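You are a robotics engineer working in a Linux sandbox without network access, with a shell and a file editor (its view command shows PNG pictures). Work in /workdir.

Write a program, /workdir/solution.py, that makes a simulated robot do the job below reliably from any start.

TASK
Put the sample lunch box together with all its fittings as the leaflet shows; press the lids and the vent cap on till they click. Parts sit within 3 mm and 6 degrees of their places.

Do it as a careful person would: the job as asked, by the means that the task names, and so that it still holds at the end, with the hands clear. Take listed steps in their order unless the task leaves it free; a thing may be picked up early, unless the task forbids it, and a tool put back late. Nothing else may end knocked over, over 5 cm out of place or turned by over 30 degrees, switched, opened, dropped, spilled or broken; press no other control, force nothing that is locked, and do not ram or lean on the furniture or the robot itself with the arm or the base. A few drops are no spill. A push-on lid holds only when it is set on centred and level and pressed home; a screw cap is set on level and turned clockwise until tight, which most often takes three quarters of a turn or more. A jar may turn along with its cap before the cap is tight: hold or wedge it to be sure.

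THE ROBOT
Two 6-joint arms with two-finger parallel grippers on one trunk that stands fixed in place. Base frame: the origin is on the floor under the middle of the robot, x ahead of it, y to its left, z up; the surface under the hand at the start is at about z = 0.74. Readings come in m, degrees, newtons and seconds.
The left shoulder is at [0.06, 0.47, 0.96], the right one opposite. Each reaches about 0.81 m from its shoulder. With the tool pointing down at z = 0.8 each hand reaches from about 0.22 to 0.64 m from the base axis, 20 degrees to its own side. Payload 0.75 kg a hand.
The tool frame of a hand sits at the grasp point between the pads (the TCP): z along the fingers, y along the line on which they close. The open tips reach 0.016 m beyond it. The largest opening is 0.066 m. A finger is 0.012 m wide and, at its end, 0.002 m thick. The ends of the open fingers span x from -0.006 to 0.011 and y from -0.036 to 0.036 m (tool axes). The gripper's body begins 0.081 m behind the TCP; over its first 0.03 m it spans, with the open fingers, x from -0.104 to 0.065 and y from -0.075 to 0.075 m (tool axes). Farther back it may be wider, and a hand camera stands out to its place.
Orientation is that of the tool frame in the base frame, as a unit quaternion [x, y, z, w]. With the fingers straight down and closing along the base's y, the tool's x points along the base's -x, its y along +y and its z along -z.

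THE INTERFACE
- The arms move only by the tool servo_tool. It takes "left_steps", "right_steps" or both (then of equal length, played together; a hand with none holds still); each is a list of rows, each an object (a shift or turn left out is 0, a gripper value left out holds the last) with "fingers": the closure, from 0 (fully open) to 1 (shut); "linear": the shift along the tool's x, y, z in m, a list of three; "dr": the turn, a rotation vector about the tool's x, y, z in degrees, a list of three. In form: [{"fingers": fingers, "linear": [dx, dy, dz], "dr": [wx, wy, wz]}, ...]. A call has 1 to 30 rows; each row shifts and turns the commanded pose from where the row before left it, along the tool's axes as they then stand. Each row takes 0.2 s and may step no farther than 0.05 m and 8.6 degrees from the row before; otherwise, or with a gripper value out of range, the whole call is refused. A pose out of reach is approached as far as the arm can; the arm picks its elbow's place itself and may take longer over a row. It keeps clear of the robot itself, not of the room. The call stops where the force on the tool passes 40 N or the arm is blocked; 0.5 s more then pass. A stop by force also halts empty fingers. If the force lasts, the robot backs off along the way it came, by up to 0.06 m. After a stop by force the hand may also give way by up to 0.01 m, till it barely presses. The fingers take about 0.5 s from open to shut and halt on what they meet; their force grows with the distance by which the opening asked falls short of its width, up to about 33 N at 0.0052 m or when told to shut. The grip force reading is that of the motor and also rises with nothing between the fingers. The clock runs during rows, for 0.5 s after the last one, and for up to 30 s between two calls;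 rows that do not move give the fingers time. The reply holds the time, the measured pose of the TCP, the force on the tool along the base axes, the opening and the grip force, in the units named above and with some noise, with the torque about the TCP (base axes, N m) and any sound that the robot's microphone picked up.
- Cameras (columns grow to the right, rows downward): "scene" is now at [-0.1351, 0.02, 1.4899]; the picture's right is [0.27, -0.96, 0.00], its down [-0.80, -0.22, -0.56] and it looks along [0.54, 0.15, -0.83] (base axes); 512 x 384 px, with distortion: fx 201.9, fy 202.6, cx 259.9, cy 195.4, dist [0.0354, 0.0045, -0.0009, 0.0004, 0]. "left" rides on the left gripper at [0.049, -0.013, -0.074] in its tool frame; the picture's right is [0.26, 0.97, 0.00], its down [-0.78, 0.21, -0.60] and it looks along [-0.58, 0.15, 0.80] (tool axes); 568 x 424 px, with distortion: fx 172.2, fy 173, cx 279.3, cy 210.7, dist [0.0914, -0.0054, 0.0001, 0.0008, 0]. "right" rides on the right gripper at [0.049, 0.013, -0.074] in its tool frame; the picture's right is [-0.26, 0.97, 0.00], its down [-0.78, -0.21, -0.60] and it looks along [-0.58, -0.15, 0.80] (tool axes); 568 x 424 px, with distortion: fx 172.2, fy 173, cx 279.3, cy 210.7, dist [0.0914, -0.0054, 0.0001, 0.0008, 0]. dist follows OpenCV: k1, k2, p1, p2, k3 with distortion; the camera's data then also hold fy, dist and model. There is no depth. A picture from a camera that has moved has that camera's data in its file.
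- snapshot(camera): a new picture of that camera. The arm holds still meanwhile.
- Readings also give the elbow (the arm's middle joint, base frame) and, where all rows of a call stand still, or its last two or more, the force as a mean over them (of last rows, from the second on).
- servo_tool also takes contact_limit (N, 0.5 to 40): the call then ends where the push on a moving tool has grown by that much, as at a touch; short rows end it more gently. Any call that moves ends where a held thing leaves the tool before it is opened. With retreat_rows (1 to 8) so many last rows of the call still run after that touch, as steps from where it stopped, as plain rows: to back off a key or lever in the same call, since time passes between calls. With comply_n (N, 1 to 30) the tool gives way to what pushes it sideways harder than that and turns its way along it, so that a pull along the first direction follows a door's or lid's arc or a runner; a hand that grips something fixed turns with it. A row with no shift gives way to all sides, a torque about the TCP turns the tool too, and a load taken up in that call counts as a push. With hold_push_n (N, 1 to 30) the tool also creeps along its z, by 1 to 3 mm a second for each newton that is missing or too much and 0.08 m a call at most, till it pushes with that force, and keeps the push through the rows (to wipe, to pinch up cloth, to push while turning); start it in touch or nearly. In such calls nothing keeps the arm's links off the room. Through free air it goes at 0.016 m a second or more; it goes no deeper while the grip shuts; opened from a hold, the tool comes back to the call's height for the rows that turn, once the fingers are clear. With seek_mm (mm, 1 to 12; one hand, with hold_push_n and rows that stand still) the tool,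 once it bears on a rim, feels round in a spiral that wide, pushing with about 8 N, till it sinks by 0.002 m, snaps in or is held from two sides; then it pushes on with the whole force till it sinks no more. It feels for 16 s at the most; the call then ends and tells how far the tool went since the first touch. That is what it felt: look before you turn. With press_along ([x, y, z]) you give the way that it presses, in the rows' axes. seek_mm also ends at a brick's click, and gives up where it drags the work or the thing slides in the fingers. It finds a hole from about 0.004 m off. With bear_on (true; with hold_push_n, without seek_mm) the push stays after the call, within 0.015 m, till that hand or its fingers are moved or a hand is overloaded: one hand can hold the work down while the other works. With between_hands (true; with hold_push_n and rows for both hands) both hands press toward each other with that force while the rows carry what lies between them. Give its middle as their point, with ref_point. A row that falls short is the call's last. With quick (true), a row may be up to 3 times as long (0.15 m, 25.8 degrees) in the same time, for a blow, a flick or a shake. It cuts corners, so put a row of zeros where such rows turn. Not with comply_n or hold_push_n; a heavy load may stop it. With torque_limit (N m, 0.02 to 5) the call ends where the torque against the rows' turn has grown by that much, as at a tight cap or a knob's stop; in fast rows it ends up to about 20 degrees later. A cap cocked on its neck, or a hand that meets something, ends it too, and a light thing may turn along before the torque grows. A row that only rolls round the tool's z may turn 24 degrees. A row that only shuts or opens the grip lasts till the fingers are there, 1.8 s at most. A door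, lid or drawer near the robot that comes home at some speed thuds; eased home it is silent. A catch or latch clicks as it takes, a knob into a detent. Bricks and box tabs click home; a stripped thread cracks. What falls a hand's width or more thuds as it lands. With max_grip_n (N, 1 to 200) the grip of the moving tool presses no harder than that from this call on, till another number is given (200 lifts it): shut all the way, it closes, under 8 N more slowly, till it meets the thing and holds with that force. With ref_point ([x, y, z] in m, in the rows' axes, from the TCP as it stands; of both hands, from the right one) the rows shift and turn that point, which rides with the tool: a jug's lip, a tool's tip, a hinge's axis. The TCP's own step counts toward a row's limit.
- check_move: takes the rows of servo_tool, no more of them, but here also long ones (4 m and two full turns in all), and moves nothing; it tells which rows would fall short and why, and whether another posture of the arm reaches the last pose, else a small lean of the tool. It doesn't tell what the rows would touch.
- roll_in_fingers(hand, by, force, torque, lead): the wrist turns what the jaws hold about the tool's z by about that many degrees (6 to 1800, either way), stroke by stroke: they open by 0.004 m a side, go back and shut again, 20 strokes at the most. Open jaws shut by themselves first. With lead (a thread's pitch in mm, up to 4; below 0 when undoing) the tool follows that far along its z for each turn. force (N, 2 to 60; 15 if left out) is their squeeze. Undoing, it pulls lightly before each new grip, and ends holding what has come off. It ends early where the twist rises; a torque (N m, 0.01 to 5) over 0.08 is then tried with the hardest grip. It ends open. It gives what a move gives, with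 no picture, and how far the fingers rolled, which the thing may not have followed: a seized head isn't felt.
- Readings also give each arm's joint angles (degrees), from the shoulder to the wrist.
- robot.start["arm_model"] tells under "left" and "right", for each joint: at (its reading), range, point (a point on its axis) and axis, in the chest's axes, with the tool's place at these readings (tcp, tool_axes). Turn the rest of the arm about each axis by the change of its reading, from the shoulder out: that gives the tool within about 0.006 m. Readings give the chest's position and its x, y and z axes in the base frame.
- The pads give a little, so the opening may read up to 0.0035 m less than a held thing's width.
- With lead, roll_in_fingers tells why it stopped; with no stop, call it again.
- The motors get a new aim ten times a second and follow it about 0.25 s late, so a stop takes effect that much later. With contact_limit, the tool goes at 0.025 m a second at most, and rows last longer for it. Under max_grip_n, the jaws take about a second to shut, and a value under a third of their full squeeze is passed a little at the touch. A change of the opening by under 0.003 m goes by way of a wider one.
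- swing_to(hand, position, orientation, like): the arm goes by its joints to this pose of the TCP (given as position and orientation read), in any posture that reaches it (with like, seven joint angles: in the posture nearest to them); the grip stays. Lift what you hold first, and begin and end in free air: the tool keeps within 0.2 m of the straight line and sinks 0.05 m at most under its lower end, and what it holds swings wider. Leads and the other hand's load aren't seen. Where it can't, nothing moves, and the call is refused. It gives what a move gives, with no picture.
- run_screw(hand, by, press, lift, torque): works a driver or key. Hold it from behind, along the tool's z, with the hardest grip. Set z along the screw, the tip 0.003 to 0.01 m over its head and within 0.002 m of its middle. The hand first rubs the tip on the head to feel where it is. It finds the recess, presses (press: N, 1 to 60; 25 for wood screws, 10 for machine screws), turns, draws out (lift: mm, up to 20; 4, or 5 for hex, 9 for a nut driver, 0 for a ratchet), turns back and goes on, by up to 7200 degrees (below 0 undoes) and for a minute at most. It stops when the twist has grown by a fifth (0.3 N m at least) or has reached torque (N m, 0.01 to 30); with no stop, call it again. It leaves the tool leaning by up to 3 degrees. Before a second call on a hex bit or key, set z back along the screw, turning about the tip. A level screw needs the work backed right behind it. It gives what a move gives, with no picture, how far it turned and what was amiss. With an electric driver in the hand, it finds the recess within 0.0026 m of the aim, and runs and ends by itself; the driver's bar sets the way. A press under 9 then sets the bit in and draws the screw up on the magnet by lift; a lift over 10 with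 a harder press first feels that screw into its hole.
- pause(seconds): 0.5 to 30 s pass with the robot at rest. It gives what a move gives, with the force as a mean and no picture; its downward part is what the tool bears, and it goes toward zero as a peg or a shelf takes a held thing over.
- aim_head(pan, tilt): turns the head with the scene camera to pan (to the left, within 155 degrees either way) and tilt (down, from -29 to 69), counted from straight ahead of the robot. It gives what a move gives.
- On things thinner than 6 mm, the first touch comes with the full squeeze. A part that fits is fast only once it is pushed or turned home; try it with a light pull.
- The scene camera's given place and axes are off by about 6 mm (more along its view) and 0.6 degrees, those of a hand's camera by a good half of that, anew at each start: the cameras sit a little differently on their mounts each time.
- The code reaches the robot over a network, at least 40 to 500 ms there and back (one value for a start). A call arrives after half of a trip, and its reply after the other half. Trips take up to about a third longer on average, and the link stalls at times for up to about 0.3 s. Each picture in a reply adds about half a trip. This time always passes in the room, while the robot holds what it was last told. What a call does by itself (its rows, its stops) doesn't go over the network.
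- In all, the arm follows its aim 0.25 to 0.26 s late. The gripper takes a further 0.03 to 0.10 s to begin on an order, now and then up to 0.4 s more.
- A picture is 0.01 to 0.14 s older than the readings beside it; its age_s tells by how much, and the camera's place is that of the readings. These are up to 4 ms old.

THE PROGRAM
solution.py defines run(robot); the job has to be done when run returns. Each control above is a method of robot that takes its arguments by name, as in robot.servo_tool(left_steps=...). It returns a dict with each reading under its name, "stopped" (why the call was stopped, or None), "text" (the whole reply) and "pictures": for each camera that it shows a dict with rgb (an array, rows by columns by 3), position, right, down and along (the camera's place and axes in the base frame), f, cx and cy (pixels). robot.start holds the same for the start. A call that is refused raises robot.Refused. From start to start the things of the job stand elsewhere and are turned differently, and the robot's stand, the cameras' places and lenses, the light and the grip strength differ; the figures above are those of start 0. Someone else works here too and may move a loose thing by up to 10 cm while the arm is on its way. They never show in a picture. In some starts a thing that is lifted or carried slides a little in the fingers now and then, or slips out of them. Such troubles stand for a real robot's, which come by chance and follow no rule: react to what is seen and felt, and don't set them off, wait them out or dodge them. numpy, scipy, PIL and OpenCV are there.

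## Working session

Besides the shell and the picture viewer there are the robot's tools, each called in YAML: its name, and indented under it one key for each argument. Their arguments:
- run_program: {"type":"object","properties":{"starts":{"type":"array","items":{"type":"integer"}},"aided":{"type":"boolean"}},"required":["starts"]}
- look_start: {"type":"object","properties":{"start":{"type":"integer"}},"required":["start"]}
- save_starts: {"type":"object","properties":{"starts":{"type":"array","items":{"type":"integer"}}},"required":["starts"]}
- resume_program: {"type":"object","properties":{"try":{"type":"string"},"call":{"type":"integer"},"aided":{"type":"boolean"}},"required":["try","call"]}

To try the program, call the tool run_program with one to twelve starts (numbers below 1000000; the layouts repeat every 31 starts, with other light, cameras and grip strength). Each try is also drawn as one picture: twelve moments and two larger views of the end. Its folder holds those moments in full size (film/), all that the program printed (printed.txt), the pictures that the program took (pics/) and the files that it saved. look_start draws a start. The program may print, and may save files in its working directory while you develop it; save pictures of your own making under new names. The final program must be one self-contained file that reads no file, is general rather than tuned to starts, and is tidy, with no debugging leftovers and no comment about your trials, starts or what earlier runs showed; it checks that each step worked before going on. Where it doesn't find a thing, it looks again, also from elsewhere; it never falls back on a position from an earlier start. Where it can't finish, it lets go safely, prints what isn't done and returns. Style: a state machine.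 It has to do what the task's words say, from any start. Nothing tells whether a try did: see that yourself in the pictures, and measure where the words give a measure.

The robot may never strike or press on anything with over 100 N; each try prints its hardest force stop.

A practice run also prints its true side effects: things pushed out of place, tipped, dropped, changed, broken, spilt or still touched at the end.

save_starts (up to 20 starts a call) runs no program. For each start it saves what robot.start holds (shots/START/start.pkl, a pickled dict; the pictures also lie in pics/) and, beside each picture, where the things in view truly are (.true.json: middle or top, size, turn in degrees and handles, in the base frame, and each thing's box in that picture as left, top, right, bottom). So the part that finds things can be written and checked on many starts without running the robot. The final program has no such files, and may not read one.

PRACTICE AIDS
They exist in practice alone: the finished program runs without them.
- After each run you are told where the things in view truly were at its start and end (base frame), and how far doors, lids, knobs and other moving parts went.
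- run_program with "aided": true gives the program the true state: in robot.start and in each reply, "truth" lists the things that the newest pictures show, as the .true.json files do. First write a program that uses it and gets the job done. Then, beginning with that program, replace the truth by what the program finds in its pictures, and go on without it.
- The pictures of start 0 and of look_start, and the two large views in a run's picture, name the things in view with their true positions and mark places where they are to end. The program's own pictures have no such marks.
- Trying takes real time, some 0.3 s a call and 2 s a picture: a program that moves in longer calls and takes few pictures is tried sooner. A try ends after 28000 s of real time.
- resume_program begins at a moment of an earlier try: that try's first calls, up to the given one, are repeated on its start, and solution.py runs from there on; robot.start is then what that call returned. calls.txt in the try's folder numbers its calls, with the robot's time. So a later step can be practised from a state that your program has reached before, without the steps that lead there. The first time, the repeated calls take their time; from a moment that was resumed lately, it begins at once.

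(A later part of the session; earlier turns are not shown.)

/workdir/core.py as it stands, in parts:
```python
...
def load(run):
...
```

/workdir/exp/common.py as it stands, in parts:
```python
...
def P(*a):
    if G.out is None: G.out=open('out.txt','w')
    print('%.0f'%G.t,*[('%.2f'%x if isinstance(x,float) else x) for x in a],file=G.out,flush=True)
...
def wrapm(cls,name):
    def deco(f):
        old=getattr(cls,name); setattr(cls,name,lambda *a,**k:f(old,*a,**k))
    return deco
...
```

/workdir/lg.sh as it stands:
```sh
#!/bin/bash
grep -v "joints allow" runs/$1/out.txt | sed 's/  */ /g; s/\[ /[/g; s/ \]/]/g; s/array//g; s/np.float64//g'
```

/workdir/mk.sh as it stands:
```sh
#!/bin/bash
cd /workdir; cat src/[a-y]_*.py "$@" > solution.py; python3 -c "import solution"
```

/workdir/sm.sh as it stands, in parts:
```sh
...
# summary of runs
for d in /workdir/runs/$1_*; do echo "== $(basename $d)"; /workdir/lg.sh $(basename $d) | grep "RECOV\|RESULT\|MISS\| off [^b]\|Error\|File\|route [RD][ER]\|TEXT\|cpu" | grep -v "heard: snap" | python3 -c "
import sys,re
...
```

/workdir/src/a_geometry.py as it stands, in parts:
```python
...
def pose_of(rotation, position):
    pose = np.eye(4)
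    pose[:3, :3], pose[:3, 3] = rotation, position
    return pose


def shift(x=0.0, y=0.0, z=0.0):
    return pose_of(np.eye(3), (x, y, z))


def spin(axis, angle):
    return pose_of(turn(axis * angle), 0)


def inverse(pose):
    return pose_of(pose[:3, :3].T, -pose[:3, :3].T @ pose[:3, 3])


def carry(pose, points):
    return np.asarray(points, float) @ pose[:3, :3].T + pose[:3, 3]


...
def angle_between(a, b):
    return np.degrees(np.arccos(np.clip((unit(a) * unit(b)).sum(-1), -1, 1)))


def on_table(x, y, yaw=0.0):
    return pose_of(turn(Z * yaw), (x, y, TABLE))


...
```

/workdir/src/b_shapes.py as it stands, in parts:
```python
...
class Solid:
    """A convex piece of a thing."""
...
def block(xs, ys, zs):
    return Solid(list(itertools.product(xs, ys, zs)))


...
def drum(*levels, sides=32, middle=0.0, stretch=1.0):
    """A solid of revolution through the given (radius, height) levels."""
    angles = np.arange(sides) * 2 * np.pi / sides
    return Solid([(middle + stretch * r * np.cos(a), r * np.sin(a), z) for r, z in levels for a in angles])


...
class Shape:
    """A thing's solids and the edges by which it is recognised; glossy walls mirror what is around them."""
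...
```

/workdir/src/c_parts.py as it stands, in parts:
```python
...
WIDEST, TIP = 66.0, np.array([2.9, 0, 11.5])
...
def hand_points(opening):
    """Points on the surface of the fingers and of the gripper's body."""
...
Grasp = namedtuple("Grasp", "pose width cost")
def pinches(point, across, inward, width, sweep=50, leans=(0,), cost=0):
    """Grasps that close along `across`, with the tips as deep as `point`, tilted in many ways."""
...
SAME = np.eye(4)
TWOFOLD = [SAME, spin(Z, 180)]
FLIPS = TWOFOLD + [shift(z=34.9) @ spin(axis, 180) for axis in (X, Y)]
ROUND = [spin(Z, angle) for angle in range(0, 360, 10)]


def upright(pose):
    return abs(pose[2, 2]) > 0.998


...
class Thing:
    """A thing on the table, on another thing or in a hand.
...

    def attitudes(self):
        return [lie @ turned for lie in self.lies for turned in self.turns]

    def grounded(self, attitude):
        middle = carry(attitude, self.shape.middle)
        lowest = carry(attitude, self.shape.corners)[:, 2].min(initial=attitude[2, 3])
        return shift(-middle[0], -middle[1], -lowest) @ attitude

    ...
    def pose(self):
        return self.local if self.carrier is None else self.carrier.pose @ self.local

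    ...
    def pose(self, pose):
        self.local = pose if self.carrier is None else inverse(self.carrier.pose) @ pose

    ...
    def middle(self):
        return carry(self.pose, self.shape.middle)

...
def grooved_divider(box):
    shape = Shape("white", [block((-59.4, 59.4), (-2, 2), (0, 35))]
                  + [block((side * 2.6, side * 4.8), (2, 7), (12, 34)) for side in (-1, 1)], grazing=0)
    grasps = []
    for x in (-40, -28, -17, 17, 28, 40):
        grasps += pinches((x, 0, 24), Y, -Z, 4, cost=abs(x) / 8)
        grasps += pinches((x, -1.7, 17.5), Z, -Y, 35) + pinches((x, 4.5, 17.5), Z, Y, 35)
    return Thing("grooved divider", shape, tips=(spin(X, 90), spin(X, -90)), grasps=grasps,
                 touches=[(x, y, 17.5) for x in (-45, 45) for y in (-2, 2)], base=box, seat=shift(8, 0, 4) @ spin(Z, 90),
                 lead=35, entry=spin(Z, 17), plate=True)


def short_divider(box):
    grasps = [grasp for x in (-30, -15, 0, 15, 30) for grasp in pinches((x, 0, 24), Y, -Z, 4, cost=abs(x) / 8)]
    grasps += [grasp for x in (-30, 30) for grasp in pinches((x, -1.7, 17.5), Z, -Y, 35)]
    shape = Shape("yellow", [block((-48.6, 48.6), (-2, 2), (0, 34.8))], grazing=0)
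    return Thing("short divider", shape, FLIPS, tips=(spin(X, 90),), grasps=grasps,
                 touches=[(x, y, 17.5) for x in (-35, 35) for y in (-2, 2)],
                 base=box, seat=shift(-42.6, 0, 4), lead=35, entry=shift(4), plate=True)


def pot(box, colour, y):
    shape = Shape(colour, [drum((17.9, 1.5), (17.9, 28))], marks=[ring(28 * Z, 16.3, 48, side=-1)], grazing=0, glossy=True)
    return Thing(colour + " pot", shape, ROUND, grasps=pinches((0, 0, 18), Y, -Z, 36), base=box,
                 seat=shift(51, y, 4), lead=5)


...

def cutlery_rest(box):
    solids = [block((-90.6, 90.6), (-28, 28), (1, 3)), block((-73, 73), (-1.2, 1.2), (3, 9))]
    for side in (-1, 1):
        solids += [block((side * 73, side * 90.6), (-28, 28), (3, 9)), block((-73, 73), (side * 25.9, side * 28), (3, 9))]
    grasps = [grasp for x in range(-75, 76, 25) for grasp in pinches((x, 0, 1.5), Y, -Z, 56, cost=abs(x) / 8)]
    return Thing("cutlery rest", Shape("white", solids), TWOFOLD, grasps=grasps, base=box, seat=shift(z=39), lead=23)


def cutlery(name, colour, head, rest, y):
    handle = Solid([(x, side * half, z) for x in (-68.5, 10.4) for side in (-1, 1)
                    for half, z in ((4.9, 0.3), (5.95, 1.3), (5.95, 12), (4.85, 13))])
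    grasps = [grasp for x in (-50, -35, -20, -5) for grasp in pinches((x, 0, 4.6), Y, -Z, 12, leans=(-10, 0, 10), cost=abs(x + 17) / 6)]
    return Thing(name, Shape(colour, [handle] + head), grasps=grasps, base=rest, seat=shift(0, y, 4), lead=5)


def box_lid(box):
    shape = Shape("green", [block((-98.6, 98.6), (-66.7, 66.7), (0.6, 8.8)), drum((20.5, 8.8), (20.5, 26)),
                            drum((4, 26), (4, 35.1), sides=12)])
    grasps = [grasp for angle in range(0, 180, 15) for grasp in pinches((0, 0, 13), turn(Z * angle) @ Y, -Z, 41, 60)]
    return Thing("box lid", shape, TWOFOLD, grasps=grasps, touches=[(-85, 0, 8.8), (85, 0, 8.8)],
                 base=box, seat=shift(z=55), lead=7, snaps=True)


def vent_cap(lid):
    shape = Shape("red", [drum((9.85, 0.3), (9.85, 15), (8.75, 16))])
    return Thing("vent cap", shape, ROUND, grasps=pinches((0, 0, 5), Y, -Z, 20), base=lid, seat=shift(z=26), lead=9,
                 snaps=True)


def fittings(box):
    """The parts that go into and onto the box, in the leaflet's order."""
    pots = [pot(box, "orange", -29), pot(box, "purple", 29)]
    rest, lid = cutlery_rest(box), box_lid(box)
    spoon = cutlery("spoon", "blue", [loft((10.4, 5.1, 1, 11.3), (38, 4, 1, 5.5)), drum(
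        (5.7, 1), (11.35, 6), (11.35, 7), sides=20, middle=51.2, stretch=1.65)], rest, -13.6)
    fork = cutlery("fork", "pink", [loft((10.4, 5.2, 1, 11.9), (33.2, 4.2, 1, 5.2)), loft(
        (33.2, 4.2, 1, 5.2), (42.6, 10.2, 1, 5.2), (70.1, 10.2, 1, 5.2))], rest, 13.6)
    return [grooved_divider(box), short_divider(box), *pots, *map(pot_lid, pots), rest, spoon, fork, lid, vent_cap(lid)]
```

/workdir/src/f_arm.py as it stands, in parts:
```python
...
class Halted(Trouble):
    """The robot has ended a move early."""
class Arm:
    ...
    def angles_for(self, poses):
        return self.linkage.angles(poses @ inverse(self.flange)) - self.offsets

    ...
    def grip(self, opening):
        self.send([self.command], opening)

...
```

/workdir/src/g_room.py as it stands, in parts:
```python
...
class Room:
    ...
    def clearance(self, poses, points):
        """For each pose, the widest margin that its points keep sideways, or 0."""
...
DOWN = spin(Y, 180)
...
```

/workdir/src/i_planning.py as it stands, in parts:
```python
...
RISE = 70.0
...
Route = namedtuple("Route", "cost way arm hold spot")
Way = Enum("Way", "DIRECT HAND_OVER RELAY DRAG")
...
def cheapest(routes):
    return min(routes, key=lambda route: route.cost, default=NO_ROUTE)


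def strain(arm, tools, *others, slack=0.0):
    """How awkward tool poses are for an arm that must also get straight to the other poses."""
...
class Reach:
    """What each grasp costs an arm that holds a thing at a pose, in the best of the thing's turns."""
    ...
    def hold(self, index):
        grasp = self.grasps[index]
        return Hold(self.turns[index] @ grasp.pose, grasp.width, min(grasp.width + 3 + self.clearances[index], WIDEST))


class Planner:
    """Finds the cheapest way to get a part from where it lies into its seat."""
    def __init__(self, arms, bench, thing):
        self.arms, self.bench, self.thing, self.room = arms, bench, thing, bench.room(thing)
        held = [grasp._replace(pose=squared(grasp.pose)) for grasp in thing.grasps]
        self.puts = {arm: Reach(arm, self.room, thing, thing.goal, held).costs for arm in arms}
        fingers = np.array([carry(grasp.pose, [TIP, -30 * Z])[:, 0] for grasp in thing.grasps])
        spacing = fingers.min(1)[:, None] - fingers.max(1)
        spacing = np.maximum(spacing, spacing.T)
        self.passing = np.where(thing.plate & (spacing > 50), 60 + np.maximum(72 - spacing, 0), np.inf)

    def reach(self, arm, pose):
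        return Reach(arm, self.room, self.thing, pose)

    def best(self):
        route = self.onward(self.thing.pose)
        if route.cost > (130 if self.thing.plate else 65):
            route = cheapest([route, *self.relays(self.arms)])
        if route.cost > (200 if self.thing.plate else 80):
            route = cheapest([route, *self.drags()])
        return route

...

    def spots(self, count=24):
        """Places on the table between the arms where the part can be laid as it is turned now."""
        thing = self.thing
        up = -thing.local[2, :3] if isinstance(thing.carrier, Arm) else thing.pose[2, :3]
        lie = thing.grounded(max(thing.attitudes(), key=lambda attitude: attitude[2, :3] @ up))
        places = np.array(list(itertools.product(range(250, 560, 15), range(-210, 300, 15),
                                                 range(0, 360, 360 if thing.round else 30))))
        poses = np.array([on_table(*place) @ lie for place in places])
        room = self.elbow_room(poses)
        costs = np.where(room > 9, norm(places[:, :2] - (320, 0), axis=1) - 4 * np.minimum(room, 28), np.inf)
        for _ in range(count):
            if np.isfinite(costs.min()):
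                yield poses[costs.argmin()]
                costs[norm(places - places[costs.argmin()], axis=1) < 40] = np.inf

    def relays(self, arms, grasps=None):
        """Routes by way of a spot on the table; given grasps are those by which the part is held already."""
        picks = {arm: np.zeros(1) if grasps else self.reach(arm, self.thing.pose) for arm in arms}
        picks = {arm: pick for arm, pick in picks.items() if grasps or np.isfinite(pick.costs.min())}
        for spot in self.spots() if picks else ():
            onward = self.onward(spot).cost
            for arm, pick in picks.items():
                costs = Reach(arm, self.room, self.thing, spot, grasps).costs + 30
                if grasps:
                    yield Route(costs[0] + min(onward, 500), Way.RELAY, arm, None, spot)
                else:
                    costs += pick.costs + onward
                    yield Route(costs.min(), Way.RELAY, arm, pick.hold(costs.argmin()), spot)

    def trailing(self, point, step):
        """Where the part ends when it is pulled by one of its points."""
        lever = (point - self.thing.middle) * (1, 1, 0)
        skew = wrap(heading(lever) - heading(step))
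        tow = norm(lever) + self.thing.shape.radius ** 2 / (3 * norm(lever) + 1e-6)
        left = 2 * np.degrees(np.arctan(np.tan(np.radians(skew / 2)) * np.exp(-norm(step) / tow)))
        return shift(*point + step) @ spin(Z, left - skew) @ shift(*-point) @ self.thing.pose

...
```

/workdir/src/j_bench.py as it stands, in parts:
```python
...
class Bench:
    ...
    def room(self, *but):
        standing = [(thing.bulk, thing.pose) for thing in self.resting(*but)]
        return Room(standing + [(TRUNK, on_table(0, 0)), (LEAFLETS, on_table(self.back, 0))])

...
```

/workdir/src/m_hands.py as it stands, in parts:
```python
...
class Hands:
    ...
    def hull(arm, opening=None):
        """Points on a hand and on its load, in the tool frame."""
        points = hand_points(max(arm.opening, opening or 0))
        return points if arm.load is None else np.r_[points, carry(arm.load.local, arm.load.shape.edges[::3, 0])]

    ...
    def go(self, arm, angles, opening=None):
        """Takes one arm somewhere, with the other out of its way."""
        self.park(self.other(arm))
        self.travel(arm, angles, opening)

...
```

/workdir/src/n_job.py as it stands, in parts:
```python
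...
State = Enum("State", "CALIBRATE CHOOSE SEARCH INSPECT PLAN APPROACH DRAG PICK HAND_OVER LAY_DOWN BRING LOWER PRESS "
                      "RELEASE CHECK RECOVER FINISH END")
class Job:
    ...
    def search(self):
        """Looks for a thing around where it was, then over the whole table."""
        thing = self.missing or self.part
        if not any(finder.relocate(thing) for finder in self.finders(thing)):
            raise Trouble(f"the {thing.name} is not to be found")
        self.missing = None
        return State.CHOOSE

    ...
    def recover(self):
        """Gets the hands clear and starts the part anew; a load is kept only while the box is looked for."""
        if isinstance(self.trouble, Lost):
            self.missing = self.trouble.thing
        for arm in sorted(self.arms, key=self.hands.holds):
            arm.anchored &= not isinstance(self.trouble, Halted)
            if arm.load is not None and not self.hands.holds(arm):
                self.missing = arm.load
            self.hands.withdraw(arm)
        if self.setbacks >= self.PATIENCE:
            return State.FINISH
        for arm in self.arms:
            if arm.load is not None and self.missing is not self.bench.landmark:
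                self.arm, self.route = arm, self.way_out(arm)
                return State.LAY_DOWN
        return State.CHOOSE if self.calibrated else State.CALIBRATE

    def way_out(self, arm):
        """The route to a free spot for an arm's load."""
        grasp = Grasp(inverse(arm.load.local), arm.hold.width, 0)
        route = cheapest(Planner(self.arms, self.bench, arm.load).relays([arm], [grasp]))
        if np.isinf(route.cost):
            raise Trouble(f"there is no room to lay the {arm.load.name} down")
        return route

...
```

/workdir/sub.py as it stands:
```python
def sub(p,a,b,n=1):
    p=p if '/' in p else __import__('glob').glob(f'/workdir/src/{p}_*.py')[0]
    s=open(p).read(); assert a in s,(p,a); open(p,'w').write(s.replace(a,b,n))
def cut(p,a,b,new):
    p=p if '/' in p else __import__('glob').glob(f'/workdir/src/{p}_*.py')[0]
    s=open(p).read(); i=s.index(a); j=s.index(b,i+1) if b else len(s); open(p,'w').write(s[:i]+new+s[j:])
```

```bash
cd /workdir && rm -rf old/src_023 && cp -r src old/src_023 && cat > /tmp/e.py <<'EOF'
from sub import *
# cutlery: deep and shallow grasps, walls of the rest with a margin
cut('c','def cutlery_rest(box):','def box_lid(box):','''def cutlery_rest(box):
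    def solids(top):
        return [block((-90.6, 90.6), (-28, 28), (1, 3)), *(block(xs, (-28, 28), (3, top)) for xs in ((-90.6, -73), (73, 90.6))),
                *(block((-73, 73), ys, (3, top)) for ys in ((-28, -25.9), (-1.2, 1.2), (25.9, 28)))]

    grasps = [grasp for x in range(-75, 76, 25) for depth, inward in ((1.5, -Z), (7.5, Z))
              for grasp in pinches((x, 0, depth), Y, inward, 56, cost=abs(x) / 8)]
    return Thing("cutlery rest", Shape("white", solids(9)), TWOFOLD, (OVERTURNED,), grasps, base=box, seat=shift(z=39),
                 lead=23, bulk=Shape("white", solids(11)))


def cutlery(name, colour, head, rest, y):
    handle = Solid([(x, side * half, z) for x in (-68.5, 10.4) for side in (-1, 1)
                    for half, z in ((4.9, 0.3), (5.95, 1.3), (5.95, 12), (4.85, 13))])
    grasps = []
    for x in (-50, -35, -20, -5):
        cost = abs(x + 17) / 6
        grasps += pinches((x, 0, 4.6), Y, -Z, 12, leans=(-10, 0, 10), cost=cost)
        grasps += pinches((x, 0, 7.4), Y, -Z, 12, cost=cost + 20) + pinches((x, 0, 9), Y, Z, 12, cost=cost)
        grasps += pinches((x, -2, 6.6), Z, -Y, 13, cost=cost) + pinches((x, 2, 6.6), Z, Y, 13, cost=cost)
    return Thing(name, Shape(colour, [handle] + head), tips=(*SIDEWAYS, OVERTURNED), grasps=grasps, base=rest,
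                 seat=shift(-0.6, y, 4), lead=5)


''')
sub('c','''ROUND = [spin(Z, angle) for angle in range(0, 360, 10)]
''','''ROUND = [spin(Z, angle) for angle in range(0, 360, 10)]
SIDEWAYS, OVERTURNED = (spin(X, 90), spin(X, -90)), spin(X, 180)
''')
sub('c','tips=(spin(X, 90), spin(X, -90))','tips=SIDEWAYS')
sub('c','tips=(spin(X, 90),)','tips=SIDEWAYS[:1]')
cut('c','''    return Thing(colour + " pot"''','def cutlery_rest','''    grasps = pinches((0, 0, 18), Y, -Z, 36) + pinches((0, 0, 12), Y, Z, 36)
    return Thing(colour + " pot", shape, ROUND, (SIDEWAYS[0], OVERTURNED), grasps, base=box, seat=shift(51, y, 4), lead=5)


def pot_lid(base):
    shape = Shape(base.shape.colour, [drum((20.4, 0.3), (20.4, 10.6), (19.3, 11.6))])
    grasps = pinches((0, 0, 3), Y, -Z, 41) + pinches((0, 0, 8.5), Y, Z, 41)
    return Thing(base.name + " lid", shape, ROUND, (OVERTURNED,), grasps, touches=[(0, 0, 11.6)], base=base,
                 seat=shift(z=20), lead=8, snaps=True)


''')
cut('c','''    return Thing("vent cap"''','def fittings','''    grasps = pinches((0, 0, 5), Y, -Z, 20) + pinches((0, 0, 9), Y, Z, 20)
    return Thing("vent cap", shape, ROUND, (SIDEWAYS[0], OVERTURNED), grasps, base=lid, seat=shift(z=26), lead=9,
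                 snaps=True)


''')
cut('c','    def attitudes(self):','    def grounded','''    def settled(self, pose):
        """The attitude in which the thing is laid down from a pose: upright, or a plate on its nearest face."""
        attitudes = [lie @ turned for lie in self.lies for turned in self.turns] if self.plate else [SAME]
        return max(attitudes, key=lambda attitude: attitude[2, :3] @ pose[2, :3])

''')
cut('i','        fingers = np.array([carry(grasp.pose','    def reach(self','''        self.passing = self.passing_costs()

    def passing_costs(self):
        """What it costs to hand the part over from each grasp to each other; upright parts need no hand-over."""
        thing = self.thing
        fingers = np.array([carry(grasp.pose, [TIP, -30 * Z]) for grasp in thing.grasps])
        if not thing.plate and thing.pose[2, 2] > 0.7:
            return np.full((len(fingers),) * 2, np.inf)
        if thing.round:
            ways = fingers[:, 0] - fingers[:, 1]
            return np.where(np.outer(ways[:, 2], ways[:, 2]) < 0, 100, np.inf)
        spacing = fingers[..., 0].min(1)[:, None] - fingers[..., 0].max(1)
        spacing = np.maximum(spacing, spacing.T)
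        return np.where(spacing > (50 if thing.plate else 35), 60 + np.maximum(72 - spacing, 0), np.inf)

''')
sub('i','*self.relays(self.arms)]','*self.relays()]')
cut('i','    def spots(self, count=24):','        poses = np.array([on_table(*place)','''    def spots(self, lie, count=24):
        """Places on the table between the arms where the part can lie in some way."""
        places = np.array(list(itertools.product(range(250, 560, 15), range(-210, 300, 15),
                                                 range(0, 360, 360 if self.thing.round and upright(lie) else 30))))
''')
cut('i','    def relays(self, arms','    def trailing','''    def relays(self):
        """Routes by way of a spot on the table."""
        thing = self.thing
        picks = {arm: self.reach(arm, thing.pose) for arm in self.arms}
        picks = {arm: pick for arm, pick in picks.items() if np.isfinite(pick.costs.min())}
        for spot in self.spots(thing.grounded(thing.settled(thing.pose))) if picks else ():
            onward = self.onward(spot).cost
            for arm, pick in picks.items():
                costs = pick.costs + self.reach(arm, spot).costs + 30 + onward
                yield Route(costs.min(), Way.RELAY, arm, pick.hold(costs.argmin()), spot)

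    def ways_out(self, arm):
        """Routes on which the arm that holds the part gets rid of it, if need be askew and just above the table."""
        thing, grasp = self.thing, Grasp(inverse(self.thing.local), arm.hold.width, 0)
        hanging = DOWN @ thing.local
        for penalty, attitude in ((0, thing.settled(hanging)), (700, thing.pose), (900, hanging)):
            lie = thing.grounded(attitude)
            drop = max(-carry(lie @ grasp.pose, hand_points(grasp.width))[:, 2].min(), 0)
            for spot in self.spots(shift(z=drop) @ lie):
                cost = Reach(arm, self.room, thing, spot, [grasp]).costs[0] + 40 * drop
                yield Route(cost + (penalty or min(self.onward(spot).cost, 500)), Way.RELAY, arm, None, spot)

''')
cut('n','        grasp = Grasp(inverse(arm.load.local)','        if np.isinf(route.cost)','''        route = cheapest(Planner(self.arms, self.bench, arm.load).ways_out(arm))
''')
sub('n','self.arm, self.route = arm, self.way_out(arm)','self.arm, self.route, self.missing = arm, self.way_out(arm), arm.load')
EOF
PYTHONPATH=. python3 /tmp/e.py && ./mk.sh && cat t.py && cat det.py && cat core.py
```

```text
from core import *
import multiprocessing as mp
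def one(s):
    st=pickle.load(open(f'shots/{s}/start.pkl','rb')); r=types.SimpleNamespace(start=st); arms=[Arm(r,'left'),Arm(r,'right')]; T=shot_truth(s); B=Bench(); H=Hands(arms,B); t0=time.time()
    def TT(n): t=T[NAMES.get(n,n)]; return on_table(1000*t['centre'][0],1000*t['centre'][1],t['yaw'])
    for t in B.things:
        if t is B.rack: t.pose=on_table(*TT('two numeral')[:2,3]+(80,-28)) if 'two numeral' in T else None
        elif NAMES[t.name] in T: t.pose=TT(t.name)
    g=B.grooved; z=T[g.name]['centre'][2]; g.pose=g.pose@(g.lies[2] if z<.752 else shift(z=5*(z>.76)))
    if B.parts[1].placed: B.parts[1].pose=B.parts[1].pose@shift(z=5)
    B.back=max(carry(t.pose,t.shape.corners)[:,0].max() for t in B.known())+15; B.bare=(GRID[...,0]>B.box.pose[0,3]-205)&(abs(GRID[...,1]-50)<330)
    o=f'{s}: '
    for p in B.parts:
        if p.placed:
            for k in range(3):
                r=Planner(arms,B,p).best()
                if r.way!=Way.DIRECT or r.cost>40 or k: o+=f'{p.name} {r.way and r.way.name[:4]} {r.arm and r.arm.side[0]} {r.cost:.0f}'+(f' {(r.spot-p.pose)[:2,3].round()}' if r.way==Way.DRAG else '')+'; '
                if r.spot is None: break
                p.pose=r.spot
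            if r.way==Way.HAND_OVER:
                a=r.arm; b=H.other(a); a.load=p; p.carrier=a; a.opening=r.hold.width
                for flip in (SAME,shift(z=35)@spin(Y,180)):
                    p.local=inverse(r.hold.pose)@flip; R=Reach(b,B.room(),p,p.goal); I=np.flatnonzero(np.isfinite(R.costs))
                    try: pl,i=meeting(a,b,B.room(),np.array([R.hold(i).pose for i in I]),R.costs[I]); o+='r4 %d %d; '%(a.angles_for(pl@inverse(p.local))[3],b.angles_for(pl@R.hold(I[i]).pose)[3])
                    except Trouble: o+='NOMEET; '
                a.load=None
        p.ride(p.base,p.goal) if p.base.placed else None
    return o+'%.0fs'%(time.time()-t0)
cv2.setNumThreads(1)
with mp.Pool(2) as p:
    for o in p.imap(one,list(map(int,sys.argv[1:])) or range(31)): print(o.replace('grooved divider','gd'))
from core import *
import multiprocessing as mp
def one(r):
    L=[e for e in load(r) if e['tag'] in('survey','calibrate')][:NS(r)]; t0=time.time(); o=r+' '
    for h in('left','right'):
        E=[e for e in L if e['h']==h]; E[0]['arm'].tint=table_tint([e['arm'].view_of(e['pic'],66) for e in E])
    B=Bench(); F=Finder(B,[vw(e) for e in L]); T=L[-1]['truth']
    if not T: return ''
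    F.find([B.box])
    if not B.box.placed: return r+' NOBOX'
    F=Finder(B,F.views,B.box.middle,420); found=[]; old=F.find; F.find=lambda t:found.extend(old(t)); F.take_stock(); o+='area %s %s '%(GRID[B.area].min(0)[:2],GRID[B.area].max(0)[:2])
    for t in B.things[1:]:
        tr=T.get(NAMES.get(t.name,'numeral holder'))
        if tr is None: o+='%s %.2f; '%(t.name,max([s.merit for s in found if s.thing is t],default=0)); continue
        c=1000*np.array(tr['centre'])+(B.box.middle-1000*np.array(T[NAMES['box']]['centre'])); S=[s for s in found if s.thing is t]
        def wrong(p): return norm((carry(p,t.shape.middle)-c)[:2])>8 or abs(abs(p[2,2])-abs(np.cos(np.radians(tr['tilt']))))>.5 or (t.name in('spoon','fork') and abs(wrap(heading(p[:3,0])-tr['yaw']))>20)
        good=max([s.merit for s in S if not wrong(s.pose)],default=0); bad=max([s.merit for s in S if wrong(s.pose)],default=0)
        if t.local is None or wrong(t.pose) or good<bad+.2 or good<1.1 or norm(t.middle-c)>6: o+='%s %s %.2f/%.2f %s; '%(t.name,'MISSING' if t.local is None else 'WRONG' if wrong(t.pose) else '',good,bad,t.middle-c if t.local is not None and norm(t.middle-c)>6 else '')
    return o+'   %.0fs'%(time.time()-t0)
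cv2.setNumThreads(1)
with mp.Pool(2) as p:
    for o in p.imap(one,[f.split('/')[1] for a in sys.argv[1:] for f in sorted(glob.glob(f'runs/{a}*/log.pkl'))]): print(o)
import glob,pickle
for f in sorted(glob.glob('/workdir/src/[a-y]_*.py')): exec(compile(open(f).read(),f,'exec'))
np.set_printoptions(precision=1,suppress=True,linewidth=170)
def camT(p):
    u,_,v=np.linalg.svd(np.array([p['right'],p['down'],p['along']],float).T); return pose_of(u@v,1000*np.array(p['position']))
def truthT(e,name):
    t=[t for t in e['truth'] if t['name']==name]
    return on_table(1000*t[0]['centre'][0],1000*t[0]['centre'][1],t[0]['yaw']) if t else None
def draw(view,items,scale=2,crop=None):
    im=view.rgb[...,::-1]*np.array([.92,1,1.04]); im=np.clip(255*(im/1.55)**0.8,0,255).astype(np.uint8)
    im=cv2.resize(im,None,fx=scale,fy=scale,interpolation=cv2.INTER_CUBIC); allp=[]
    for it in items:
        pts,px,n,k=Matcher(view,it[0],it[2] if len(it)>2 else ()).visible(it[1]); allp.append(px)
        for u,kk in zip((px+.5)*scale-.5,k): cv2.circle(im,tuple(np.round(u*16).astype(int)),14,[(0,0,255),(255,0,0),(0,255,255),(255,0,255),(0,255,0)][kk],-1,cv2.LINE_AA,4)
    if crop:
        px=np.concatenate(allp) if allp else np.zeros((0,2)); c=(px.min(0)+px.max(0))/2*scale if len(px) else view.size*scale/2
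        im=cv2.getRectSubPix(im,crop,(float(int(c[0])),float(int(c[1]))))
    return im
def tile(ims,c,f='/workdir/v/a.png'):
    ims=list(ims)
    while len(ims)%c: ims.append(ims[0]*0)
    cv2.imwrite(f,np.vstack([np.hstack(ims[i:i+c]) for i in range(0,len(ims),c)]))
import types,sys,time
def load(run):
    D=pickle.load(open(glob.glob(f'/workdir/runs/{run}/log.pkl')[0],'rb')); r=types.SimpleNamespace(start=D['start']); arms={}
    for h,c in D['cal'].items():
        a=arms[h]=Arm(r,h); a.offsets,a.mount,a.tint=c[:3]
        if len(c)>3: a.flange=c[3]
    for e in D['log']:
        e['arm']=arms.get(e['h'])
        if e['pic']['rgb'].ndim<3: e['pic']['rgb']=cv2.imdecode(e['pic']['rgb'],1)
    return D['log']
def vw(e):
    if 'view' not in e: e['view']=e['arm'].view_of(e['pic'],e['opening'])
    return e['view']
def tT(e,n):
    t=e['truth'][n]; return on_table(1000*t['centre'][0],1000*t['centre'][1],t['yaw'])
def tone(rgb,gain=1): return np.clip(255*(np.clip(gain*rgb[...,::-1]*np.array([.92,1,1.04]),0,9)/1.55)**0.8,0,255).astype(np.uint8)
def zoom(v,c,mm,size,items=(),xdir=None,gain=1):
    eye=v.pose[:3,3]; z=unit(c-eye)
    x=unit(np.cross(z,Z)) if xdir is None else unit(xdir-z*(xdir@z))
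    y=np.cross(z,x)
    if y[2]>0: x,y=-x,-y
    s=mm/size[0]; u,w=np.meshgrid((np.arange(size[0])-size[0]/2)*s,(np.arange(size[1])-size[1]/2)*s)
    im=np.ascontiguousarray(tone(sample(v.rgb,v.pixels(c+u[...,None]*x+w[...,None]*y),cv2.INTER_CUBIC),gain))
    for it in items:
        pts,px,n,k=Matcher(v,it[0],it[2] if len(it)>2 else ()).visible(it[1]); P=carry(it[1],pts)-eye; P=P/(P@z)[:,None]*norm(c-eye)
        for p,kk in zip(P,k): cv2.circle(im,(int(16*(p@x/s+size[0]/2)),int(16*(p@y/s+size[1]/2))),12,[(0,0,255),(255,0,0),(0,255,255),(255,0,255)][kk],-1,cv2.LINE_AA,4)
    return im
import json
NAMES={'grooved divider':'grooved divider','short divider':'short divider','orange pot':'orange sauce pot','purple pot':'purple sauce pot','orange pot lid':'orange pot lid','purple pot lid':'purple pot lid','cutlery rest':'cutlery rest','spoon':'thick spoon','fork':'thick fork','box lid':'lunch box lid','vent cap':'vent cap','box':'sample lunch box','divider holder':'divider holder','numeral holder':'numeral holder'}
def shot_truth(s):
    d={}
    for f in glob.glob(f'/workdir/shots/{s}/pics/*.true.json'):
        j=json.load(open(f))
        for t in (j if isinstance(j,list) else j.get('things',j.get('truth'))): d[t['name']]=t
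    return d
NAMES['numeral rack']='numeral holder'
def NS(r): return 6 if r<'022' else 8
TH={t.name:t for t in Bench().things}
```

```bash
cd /workdir && sed -i 's/(0,255,255),(255,0,255)\]\[kk\]/(0,255,255),(255,0,255),(0,255,0)][kk]/' core.py && export OMP_NUM_THREADS=1 && python3 det.py 023 | cut -c1-330 && python3 t.py 17 18 19 20 21 22 24 25 26 27 28 29 30
```

```text
023_start11 area [ 200. -296.] [656. 468.] numeral rack 1.60;    72s
023_start12 area [ 258. -418.] [712. 370.] numeral rack 1.56; short divider  0.94/0.69 ; fork  1.48/1.28 ;    65s
023_start13 area [ 252. -364.] [728. 416.] numeral rack 1.61;    63s
023_start14 area [ 250. -414.] [698. 366.] numeral rack 1.64; short divider  0.98/0.68 ;    60s
023_start15 area [ 204. -460.] [670. 366.] numeral rack 1.65;    59s
023_start16 area [ 254. -408.] [736. 364.] numeral rack 1.59;    62s
023_start5 area [ 222. -460.] [726. 314.] numeral rack 1.58; grooved divider  1.59/1.09 [ 4.9  1.3 -5.7]; short divider  0.90/0.55 [7.7 2.  0.1]; cutlery rest  1.34/0.76 [5.1 3.6 0.4];    71s
023_start9 area [ 254. -356.] [704. 418.] numeral rack 1.62;    64s
17: gd DRAG l 124 [ 21. -73.]; gd HAND r 64; r4 44 -42; r4 -32 -47; orange pot lid RELA r 51; orange pot lid DIRE l 14; fork RELA r 53; fork DIRE l 20; 11s
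18: gd RELA l 93; gd HAND r 63; r4 39 -44; r4 32 -44; orange pot DIRE l 49; purple pot lid RELA r 61; purple pot lid DIRE l 16; 5s
19: orange pot lid DRAG r 96 [-106.   28.]; orange pot lid DIRE l 31; 4s
20: gd HAND l 74; r4 -48 -26; NOMEET; orange pot RELA r 55; orange pot DIRE r 18; fork DIRE l 51; 4s
21: gd DRAG l 156 [ 19. -40.]; gd HAND r 76; r4 9 -45; r4 41 -45; 5s
22: fork DIRE l 46; 1s
24: gd RELA l 94; gd HAND r 64; r4 39 -44; r4 33 -43; orange pot RELA r 49; orange pot DIRE l 16; purple pot DIRE l 53; orange pot lid RELA r 46; orange pot lid DIRE l 15; purple pot lid RELA r 59; purple pot lid DIRE l 18; box lid DRAG l 66 [  0. 110.]; box lid DIRE l 9; 12s
25: box lid DRAG l 61 [  0. 110.]; box lid DIRE l 5; 3s
26: 2s
27: gd HAND l 85; r4 -48 -26; NOMEET; 2s
28: gd HAND l 68; r4 -48 7; NOMEET; box lid DRAG l 61 [  0. 110.]; box lid DIRE l 5; 3s
29: gd DRAG l 147 [  3. -76.]; gd HAND r 72; r4 30 -41; r4 46 -45; purple pot RELA r 40; purple pot DIRE l 9; orange pot lid RELA r 48; orange pot lid DIRE l 16; box lid DIRE l 57; 9s
30: 1s
```

```bash
cd /workdir && cat > exp/drop.py <<'EOF'

DROPPED=set(); RNG=None
SKIP=('grooved divider','short divider'); NODROP=('box lid',); MODES=('natural','box','side','over')
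@wrapm(Job,'choose')
def _(old,j):
    for p in j.bench.parts: p.fitted|=p.name in SKIP
    return old(j)
@wrapm(Job,'finish')
def _(old,j):
    r=old(j)
    if j.part is None or any(a.load for a in j.arms): return r
    P('  !! RECOVERY GAVE UP',j.part.name); j.part.fitted=True; j.missing=None
    for p in j.bench.parts: p.fitted|=p.base is j.part
    return State.CHOOSE
@wrapm(Job,'pick')
def _(old,j):
    global RNG
    r=old(j); a,t=j.arm,j.part
    if RNG is None: RNG=np.random.default_rng(int(abs(1e4*j.robot.start['left_position'][0])))
    if t.name in DROPPED or t.name in NODROP: return r
    DROPPED.add(t.name); mode=MODES[RNG.integers(len(MODES))]
    tilt={'natural':RNG.uniform(5,30),'box':RNG.uniform(0,20),'side':90,'over':150}[mode]; room=j.bench.room()
    if mode=='natural': at=t.middle
    elif mode=='box': at=carry(j.bench.box.pose,[RNG.uniform(-110,110),RNG.uniform(-80,80),max(t.seat[2,3]+RISE+t.shape.middle[2],95)])
    else: at=next(Planner(j.arms,j.bench,t).spots(t.grounded(SAME)))[:3,3]
    rot=Rotation.random(20000,1).as_matrix(); rot=rot[abs(angle_between(rot[:,2],t.pose[2,:3])-tilt)<8]
    for h in range(0,200,10):
        poses=np.array([shift(*at+h*Z)@pose_of(R,0)@shift(*-t.shape.middle)@inverse(t.local) for R in rot])
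        c=strain(a,poses)+abs(a.angles_for(poses)[:,3])/10+np.where(room.clearance(shift(z=-12)@poses,j.hands.hull(a,60))==7,0,np.inf)
        if np.isfinite(c.min()): break
    else: return r
    j.hands.go(a,a.angles_for(poses[c.argmin()])); P('  TEXT DROP',t.name,mode,float(tilt),h); a.grip(a.hold.width+12)
    raise Halted('dropped')
EOF
./mk.sh exp/common.py exp/log.py exp/drop.py
```

```text
(no output)
```

run_program:
  starts: [22,26,30,27]
  aided: true

```text
start 22: the program ran to its end; ended at 3377 s after 1979 calls; force stops 0; side effects: none; picture: runs/024_start22/film.png
truly, at the start (base frame, m): sample lunch box middle [0.47, 0.051, 0.771], turned -92.0 degrees; grooved divider middle [0.297, 0.266, 0.757], turned 103.0 degrees; short divider middle [0.338, 0.25, 0.762], turned -90.0 degrees; orange sauce pot middle [0.473, -0.105, 0.754], turned -13.0 degrees; purple sauce pot middle [0.368, -0.182, 0.754], turned 67.0 degrees; cutlery rest middle [0.524, 0.332, 0.744], turned -31.0 degrees; thick spoon middle [0.301, 0.025, 0.746], turned -96.0 degrees; thick fork middle [0.376, 0.07, 0.746], turned -90.0 degrees; orange pot lid middle [0.605, -0.139, 0.746], turned -94.0 degrees; purple pot lid middle [0.302, -0.158, 0.746], turned -5.0 degrees; lunch box lid middle [0.62, 0.06, 0.757], turned -90.0 degrees; vent cap middle [0.308, -0.098, 0.748], turned -65.0 degrees; two numeral middle [0.385, -0.267, 0.78], turned -90.0 degrees; yuan sign middle [0.465, -0.267, 0.78], turned -90.0 degrees; seven numeral middle [0.385, -0.323, 0.78], turned -90.0 degrees; nine numeral middle [0.465, -0.323, 0.78], turned -90.0 degrees
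truly, at the end (base frame, m): sample lunch box middle [0.507, 0.029, 0.771], turned -86.0 degrees; grooved divider middle [0.297, 0.266, 0.757], turned 103.0 degrees; short divider middle [0.337, 0.25, 0.762], turned -90.0 degrees; cutlery rest middle [0.507, 0.03, 0.783], turned 94.0 degrees; thick spoon middle [0.498, 0.031, 0.794], turned -88.0 degrees; thick fork middle [0.334, 0.013, 0.746], turned -121.0 degrees; orange pot lid middle [0.366, -0.057, 0.746], turned -134.0 degrees; purple pot lid middle [0.369, -0.06, 0.757], turned -176.0 degrees; lunch box lid middle [0.507, 0.029, 0.813], turned -86.0 degrees; vent cap middle [0.289, 0.096, 0.75], turned -170.0 degrees; numeral rail middle [0.35, -0.51, 0.758], turned -90.0 degrees; seven numeral middle [0.385, -0.323, 0.78], turned -90.0 degrees; price stand base middle [0.475, -0.51, 0.751], turned -90.0 degrees; nine numeral middle [0.465, -0.323, 0.78], turned -90.0 degrees; yellow pane middle [0.532, 0.605, 0.811], turned -90.0 degrees; two numeral middle [0.385, -0.267, 0.78], turned -90.0 degrees
Not fitted: orange pot lid, purple pot lid, cutlery rest, spoon, fork, box lid, vent cap, as the orange pot lid doesn't go into its place.
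Not fitted: purple pot lid, cutlery rest, spoon, fork, box lid, vent cap, as the purple pot lid is not where it was.
Not fitted: fork, box lid, vent cap, as the fork doesn't go into its place.
Not fitted: vent cap, as the vent cap is not where it was.
The lunch box is put together.

start 26: the program ran to its end; ended at 2088 s after 1077 calls; force stops 0; side effects: lunch vent on the floor; picture: runs/024_start26/film.png
truly, at the start (base frame, m): sample lunch box middle [0.415, 0.01, 0.771], turned -91.0 degrees; grooved divider middle [0.424, 0.23, 0.757], turned 72.0 degrees; short divider middle [0.273, 0.214, 0.762], turned -98.0 degrees; orange sauce pot middle [0.347, -0.216, 0.754], turned -137.0 degrees; purple sauce pot middle [0.505, -0.202, 0.754], turned 18.0 degrees; cutlery rest middle [0.564, 0.245, 0.744], turned 33.0 degrees; thick spoon middle [0.523, 0.138, 0.746], turned -4.0 degrees; thick fork middle [0.303, 0.001, 0.746], turned -91.0 degrees; orange pot lid middle [0.383, -0.132, 0.746], turned 105.0 degrees; purple pot lid middle [0.504, -0.142, 0.746], turned 177.0 degrees; lunch box lid middle [0.57, 0.01, 0.757], turned -90.0 degrees; vent cap middle [0.288, -0.172, 0.748], turned -7.0 degrees; divider holder middle [0.294, 0.21, 0.748], turned -98.0 degrees; two numeral middle [0.335, -0.317, 0.78], turned -90.0 degrees; yuan sign middle [0.415, -0.317, 0.78], turned -90.0 degrees; seven numeral middle [0.335, -0.373, 0.78], turned -90.0 degrees
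truly, at the end (base frame, m): sample lunch box middle [0.416, 0.008, 0.771], turned -91.0 degrees; grooved divider middle [0.424, 0.23, 0.757], turned 72.0 degrees; short divider middle [0.273, 0.214, 0.762], turned -98.0 degrees; purple sauce pot middle [0.444, -0.043, 0.758], turned 74.0 degrees; cutlery rest middle [0.416, 0.009, 0.786], turned 89.0 degrees; thick spoon middle [0.402, 0.009, 0.792], turned -91.0 degrees; thick fork middle [0.429, 0.009, 0.792], turned -91.0 degrees; orange pot lid middle [0.386, -0.041, 0.77], turned 108.0 degrees; lunch box lid middle [0.416, 0.008, 0.813], turned -91.0 degrees; seven numeral middle [0.335, -0.373, 0.78], turned -90.0 degrees; yellow pane middle [0.482, 0.555, 0.811], turned -90.0 degrees; nine numeral middle [0.415, -0.373, 0.78], turned -90.0 degrees; numeral rail middle [0.3, -0.56, 0.758], turned -90.0 degrees; two numeral middle [0.335, -0.317, 0.78], turned -90.0 degrees; yellow pane middle [0.523, 0.555, 0.811], turned -90.0 degrees; lantern roof middle [0.355, 0.61, 0.775], turned -90.0 degrees
Not fitted: purple pot lid, cutlery rest, spoon, fork, box lid, vent cap, as the purple pot lid is not to be found.
Not fitted: vent cap, as the vent cap is not to be found.
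The lunch box is put together.

start 30: the program ran to its end; ended at 2822 s after 1490 calls; force stops 0; side effects: none; picture: runs/024_start30/film.png
truly, at the start (base frame, m): sample lunch box middle [0.43, 0.06, 0.771], turned -90.0 degrees; grooved divider middle [0.323, 0.227, 0.762], turned 86.0 degrees; short divider middle [0.281, 0.23, 0.762], turned -94.0 degrees; orange sauce pot middle [0.432, -0.1, 0.754], turned -78.0 degrees; purple sauce pot middle [0.288, -0.153, 0.754], turned 21.0 degrees; cutlery rest middle [0.489, 0.273, 0.744], turned 160.0 degrees; thick spoon middle [0.262, 0.032, 0.746], turned -86.0 degrees; thick fork middle [0.324, 0.004, 0.746], turned -77.0 degrees; orange pot lid middle [0.532, -0.172, 0.746], turned 151.0 degrees; purple pot lid middle [0.455, -0.172, 0.746], turned -178.0 degrees; lunch box lid middle [0.588, -0.02, 0.757], turned -94.0 degrees; vent cap middle [0.375, -0.182, 0.748], turned -85.0 degrees; two numeral middle [0.335, -0.267, 0.78], turned -90.0 degrees; yuan sign middle [0.415, -0.267, 0.78], turned -90.0 degrees; seven numeral middle [0.335, -0.323, 0.78], turned -90.0 degrees; nine numeral middle [0.415, -0.323, 0.78], turned -90.0 degrees
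truly, at the end (base frame, m): sample lunch box middle [0.454, 0.015, 0.771], turned -89.0 degrees; grooved divider middle [0.323, 0.227, 0.762], turned 86.0 degrees; short divider middle [0.281, 0.23, 0.762], turned -94.0 degrees; orange sauce pot middle [0.426, -0.036, 0.758], turned -74.0 degrees; purple sauce pot middle [0.483, -0.036, 0.758], turned 55.0 degrees; cutlery rest middle [0.454, 0.014, 0.783], turned 91.0 degrees; thick spoon middle [0.497, 0.027, 0.753], turned -76.0 degrees; thick fork middle [0.353, -0.042, 0.746], turned -90.0 degrees; orange pot lid middle [0.426, -0.036, 0.77], turned 3.0 degrees; purple pot lid middle [0.279, -0.09, 0.746], turned -136.0 degrees; lunch box lid middle [0.454, 0.015, 0.813], turned -89.0 degrees; vent cap middle [0.305, -0.074, 0.75], turned 30.0 degrees; numeral rail middle [0.3, -0.51, 0.758], turned -90.0 degrees; seven numeral middle [0.335, -0.323, 0.78], turned -90.0 degrees; yellow pane middle [0.481, 0.605, 0.811], turned -90.0 degrees; price stand base middle [0.425, -0.51, 0.751], turned -90.0 degrees
Not fitted: purple pot lid, cutlery rest, spoon, fork, box lid, vent cap, as the purple pot lid doesn't go into its place.
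Not fitted: spoon, fork, box lid, vent cap, as the spoon is not where it was.
Not fitted: fork, box lid, vent cap, as the fork is out of reach.
Not fitted: vent cap, as the vent cap is not where it was.
The lunch box is put together.

start 27: the program ran to its end; ended at 2070 s after 1112 calls; force stops 0; side effects: lunch cap purple on the floor; picture: runs/024_start27/film.png
truly, at the start (base frame, m): sample lunch box middle [0.464, 0.05, 0.771], turned -90.0 degrees; grooved divider middle [0.482, 0.283, 0.744], turned -85.0 degrees; short divider middle [0.331, 0.267, 0.762], turned -96.0 degrees; orange sauce pot middle [0.28, -0.152, 0.754], turned -89.0 degrees; purple sauce pot middle [0.343, -0.08, 0.754], turned 166.0 degrees; cutlery rest middle [0.614, 0.299, 0.744], turned 128.0 degrees; thick spoon middle [0.309, 0.101, 0.746], turned -89.0 degrees; thick fork middle [0.366, 0.07, 0.746], turned -93.0 degrees; orange pot lid middle [0.429, -0.136, 0.746], turned -4.0 degrees; purple pot lid middle [0.531, -0.154, 0.746], turned 164.0 degrees; lunch box lid middle [0.621, 0.078, 0.757], turned -95.0 degrees; vent cap middle [0.521, -0.094, 0.748], turned 49.0 degrees; two numeral middle [0.385, -0.267, 0.78], turned -90.0 degrees; divider holder middle [0.353, 0.264, 0.748], turned -96.0 degrees; yuan sign middle [0.465, -0.267, 0.78], turned -90.0 degrees; seven numeral middle [0.385, -0.323, 0.78], turned -90.0 degrees
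truly, at the end (base frame, m): sample lunch box middle [0.466, 0.046, 0.771], turned -89.0 degrees; grooved divider middle [0.482, 0.283, 0.744], turned -85.0 degrees; short divider middle [0.331, 0.267, 0.762], turned -96.0 degrees; orange sauce pot middle [0.437, -0.005, 0.758], turned -153.0 degrees; purple sauce pot middle [0.497, -0.004, 0.758], turned -175.0 degrees; cutlery rest middle [0.466, 0.046, 0.786], turned 91.0 degrees; thick spoon middle [0.448, 0.047, 0.792], turned -87.0 degrees; thick fork middle [0.479, 0.05, 0.794], turned -88.0 degrees; lunch box lid middle [0.466, 0.046, 0.813], turned -89.0 degrees; vent cap middle [0.548, -0.144, 0.75], turned 27.0 degrees; numeral rail middle [0.35, -0.51, 0.758], turned -90.0 degrees; seven numeral middle [0.385, -0.323, 0.78], turned -90.0 degrees; price stand base middle [0.475, -0.51, 0.751], turned -90.0 degrees; nine numeral middle [0.465, -0.323, 0.78], turned -90.0 degrees; yellow pane middle [0.531, 0.605, 0.811], turned -90.0 degrees; two numeral middle [0.385, -0.267, 0.78], turned -90.0 degrees
Not fitted: orange pot lid, purple pot lid, cutlery rest, spoon, fork, box lid, vent cap, as the orange pot lid is out of reach.
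Not fitted: purple pot lid, cutlery rest, spoon, fork, box lid, vent cap, as the purple pot lid is not where it was.
Not fitted: spoon, fork, box lid, vent cap, as the spoon is out of reach.
Not fitted: vent cap, as the vent cap is not where it was.
The lunch box is put together.
```

```bash
cd /workdir && cat > dr.sh <<'EOF'
#!/bin/bash
# summary of drop runs
for d in /workdir/runs/$1_*; do echo "== $(basename $d)"; /workdir/lg.sh $(basename $d) | python3 -c "
import sys,re
o='';n=0
for l in sys.stdin:
    m=re.search(r'(\d+) TEXT DROP (.*)',l)
    if m: o+='\n'+m[1]+' '+m[2]+': ';n=0
    m=re.search(r'find#(\d+) \D+ \[(.*?)\](?: err (.*) up \[\S+ \S+ (\S+)\] tilt (\d+))?',l)
    if m and n<${2:-1}: n+=1;o+='#%s %s e%s up%s t%s '%(m[1],m[2].split()[:2],m[3],m[4],m[5])
    m=re.search(r'route (\w\w)',l)
    if m and m[1]!='DI': o+=m[1]+' '
    if 'RECOVER ' in l: o+='!'
    m=re.search(r'RESULT (.*) True tries (\d+) (\[.*?\]) (\S+) (\S+)',l)
    if m: o+=' OK '+m[3]+m[5]+' '
    if 'GAVE UP' in l: o+=' GAVEUP '
    if 'Error' in l: o+=l
print(o.replace(chr(39),''))
"; done
EOF
chmod +x dr.sh; ./dr.sh 024
```

```text
== 024_start22
#19 [132., 124.] e[4.5 2.2 0.5] up1. t0 
169 orange pot natural 13.66 0: !#24 [137., 122.] e[7.2 1.5 0.4] up1. t0  OK [50.5 -28.1 18.]0 
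267 purple pot over 150.00 150: !#35 [140., 132.] e[5.8 3.5 -0.6] up-1. t180 HA  OK [51.5 29.9 18.]0 
413 orange pot lid over 150.00 190: !#50 [171., 157.] e[5.7 3.6 0.6] up1. t180 !!!!!! GAVEUP 
1131 purple pot lid over 150.00 180: !#161 [109., 109.] e[10.1 13.6 -10.4] up1. t180 RE !!!!!RE !!!! GAVEUP HA 
1394 cutlery rest side 90.00 80: !#197 [134., 131.] e[8.5 3.5 -9.8] up-1. t6 HA  OK [0. 0. 43.]180 
1531 spoon over 150.00 140: !#212 [139., 139.] e[4.7 2.9 1.] up-0. t90 HA !!!!! OK [-1.8 -14.9 54.]0 
2274 fork over 150.00 140: !#320 [144., 132.] e[6.1 2.9 -0.4] up0. t90 HA !!!!!! GAVEUP !!DR  OK [0. 0. 73.]0 
3174 vent cap side 90.00 60: !#449 [138., 135.] e[6.2 2.1 -1.1] up1. t90 !!HA !!!!HA !!HA ! GAVEUP 
== 024_start26
#19 [137., 131.] e[0.9 -1.5 0.7] up1. t0 
195 orange pot box 13.77 0: !#24 [140., 126.] e[-1.4 -1.1 0.9] up1. t0  OK [51.5 -29.1 18.]0 
287 purple pot natural 7.97 0: !#35 [161., 147.] e[-0.5 -0.5 1.1] up1. t0  OK [50.5 29.9 18.]0 
379 orange pot lid natural 9.18 0: !#46 [151., 137.] e[-1.3 -1.3 0.9] up1. t0  OK [50.5 -28.1 30.]0 
473 purple pot lid box 19.50 0: !#57 [45., 32.] eNone upNone tNone !!!!DR !!!!! GAVEUP 
1062 cutlery rest natural 25.28 0: !#151 [155., 147.] e[-0.3 -1.9 1.4] up1. t0  OK [-0. 0. 46.]2 
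1189 spoon box 19.51 0: !#163 [165., 139.] e[-2.7 -0.4 1.2] up1. t0  OK [0.2 -14. 52.]2 
1312 fork over 150.00 190: !#174 [164., 130.] e[-1.4 -0.5 1.] up1. t0  OK [-0.2 13. 52.]2  OK [0. 0. 73.]0 
1500 vent cap box 11.75 0: !#192 [] eNone upNone tNone !!!!!!!!! GAVEUP 
== 024_start27
#19 [165., 162.] e[0.7 0.7 -4.1] up0.1 t90 
164 orange pot side 90.00 80: !#24 [139., 128.] e[3.4 -0. 0.3] up1. t0  OK [50.5 -28.9 18.]0  OK [51.5 29.1 18.]0 
276 orange pot lid box 15.64 0: !#41 [88., 84.] e[12.1 0.6 -15.] up1. t119 !!!DR !!!!DR !! GAVEUP 
645 purple pot lid side 90.00 30: !#104 [68., 54.] eNone upNone tNone !!!!!!!!! GAVEUP HA 
1008 cutlery rest side 90.00 90: !#165 [83., 80.] e[20.5 -5.8 -33.6] up-1. t21 HA !HA ! OK [-1. 0. 46.]20 
1197 spoon side 90.00 70: !#186 [175., 154.] e[2.5 2.6 0.1] up1. t0 !!!!!!!!! GAVEUP 
1476 fork over 150.00 190: !#213 [156., 118.] e[1.4 0.4 0.6] up1. t0 !!!!!!!! OK [-4.8 13.1 56.]11  OK [0. 0. 73.]0 
1849 vent cap natural 22.20 0: !#262 [161., 157.] e[4.9 3.2 0.9] up-0. t90 !!!!!!!!! GAVEUP 
== 024_start30
#19 [151., 140.] e[3.3 -2.2 0.7] up1. t0  OK [50.5 -29.9 18.]0  OK [51.5 28.1 18.]0 
255 orange pot lid natural 9.87 0: !#36 [174., 159.] e[0.2 -3.7 -0.4] up1. t0  OK [50.5 -28.9 30.]0 
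332 purple pot lid over 150.00 180: !#47 [176., 161.] e[1.3 -1. 0.2] up1. t180 !!!!!! GAVEUP HA 
1053 cutlery rest side 90.00 80: !#158 [105., 99.] e[2.6 -5.7 -10.4] up-1. t6 HA  OK [1. -0. 43.]180 
1197 spoon box 3.17 0: !#173 [36., 35.] eNone upNone tNone !HA !HA !!HA !HA !HA !HA !HA ! GAVEUP 
2078 fork natural 27.92 0: !#273 [136., 115.] e[1.6 -2.5 0.5] up0. t90 HA !!!!!!!! GAVEUP DR  OK [0. 0. 73.]0 
2626 vent cap side 90.00 50: !#338 [146., 144.] e[0.5 -0.5 -0.1] up0. t90 !!!!!!!!! GAVEUP 
```

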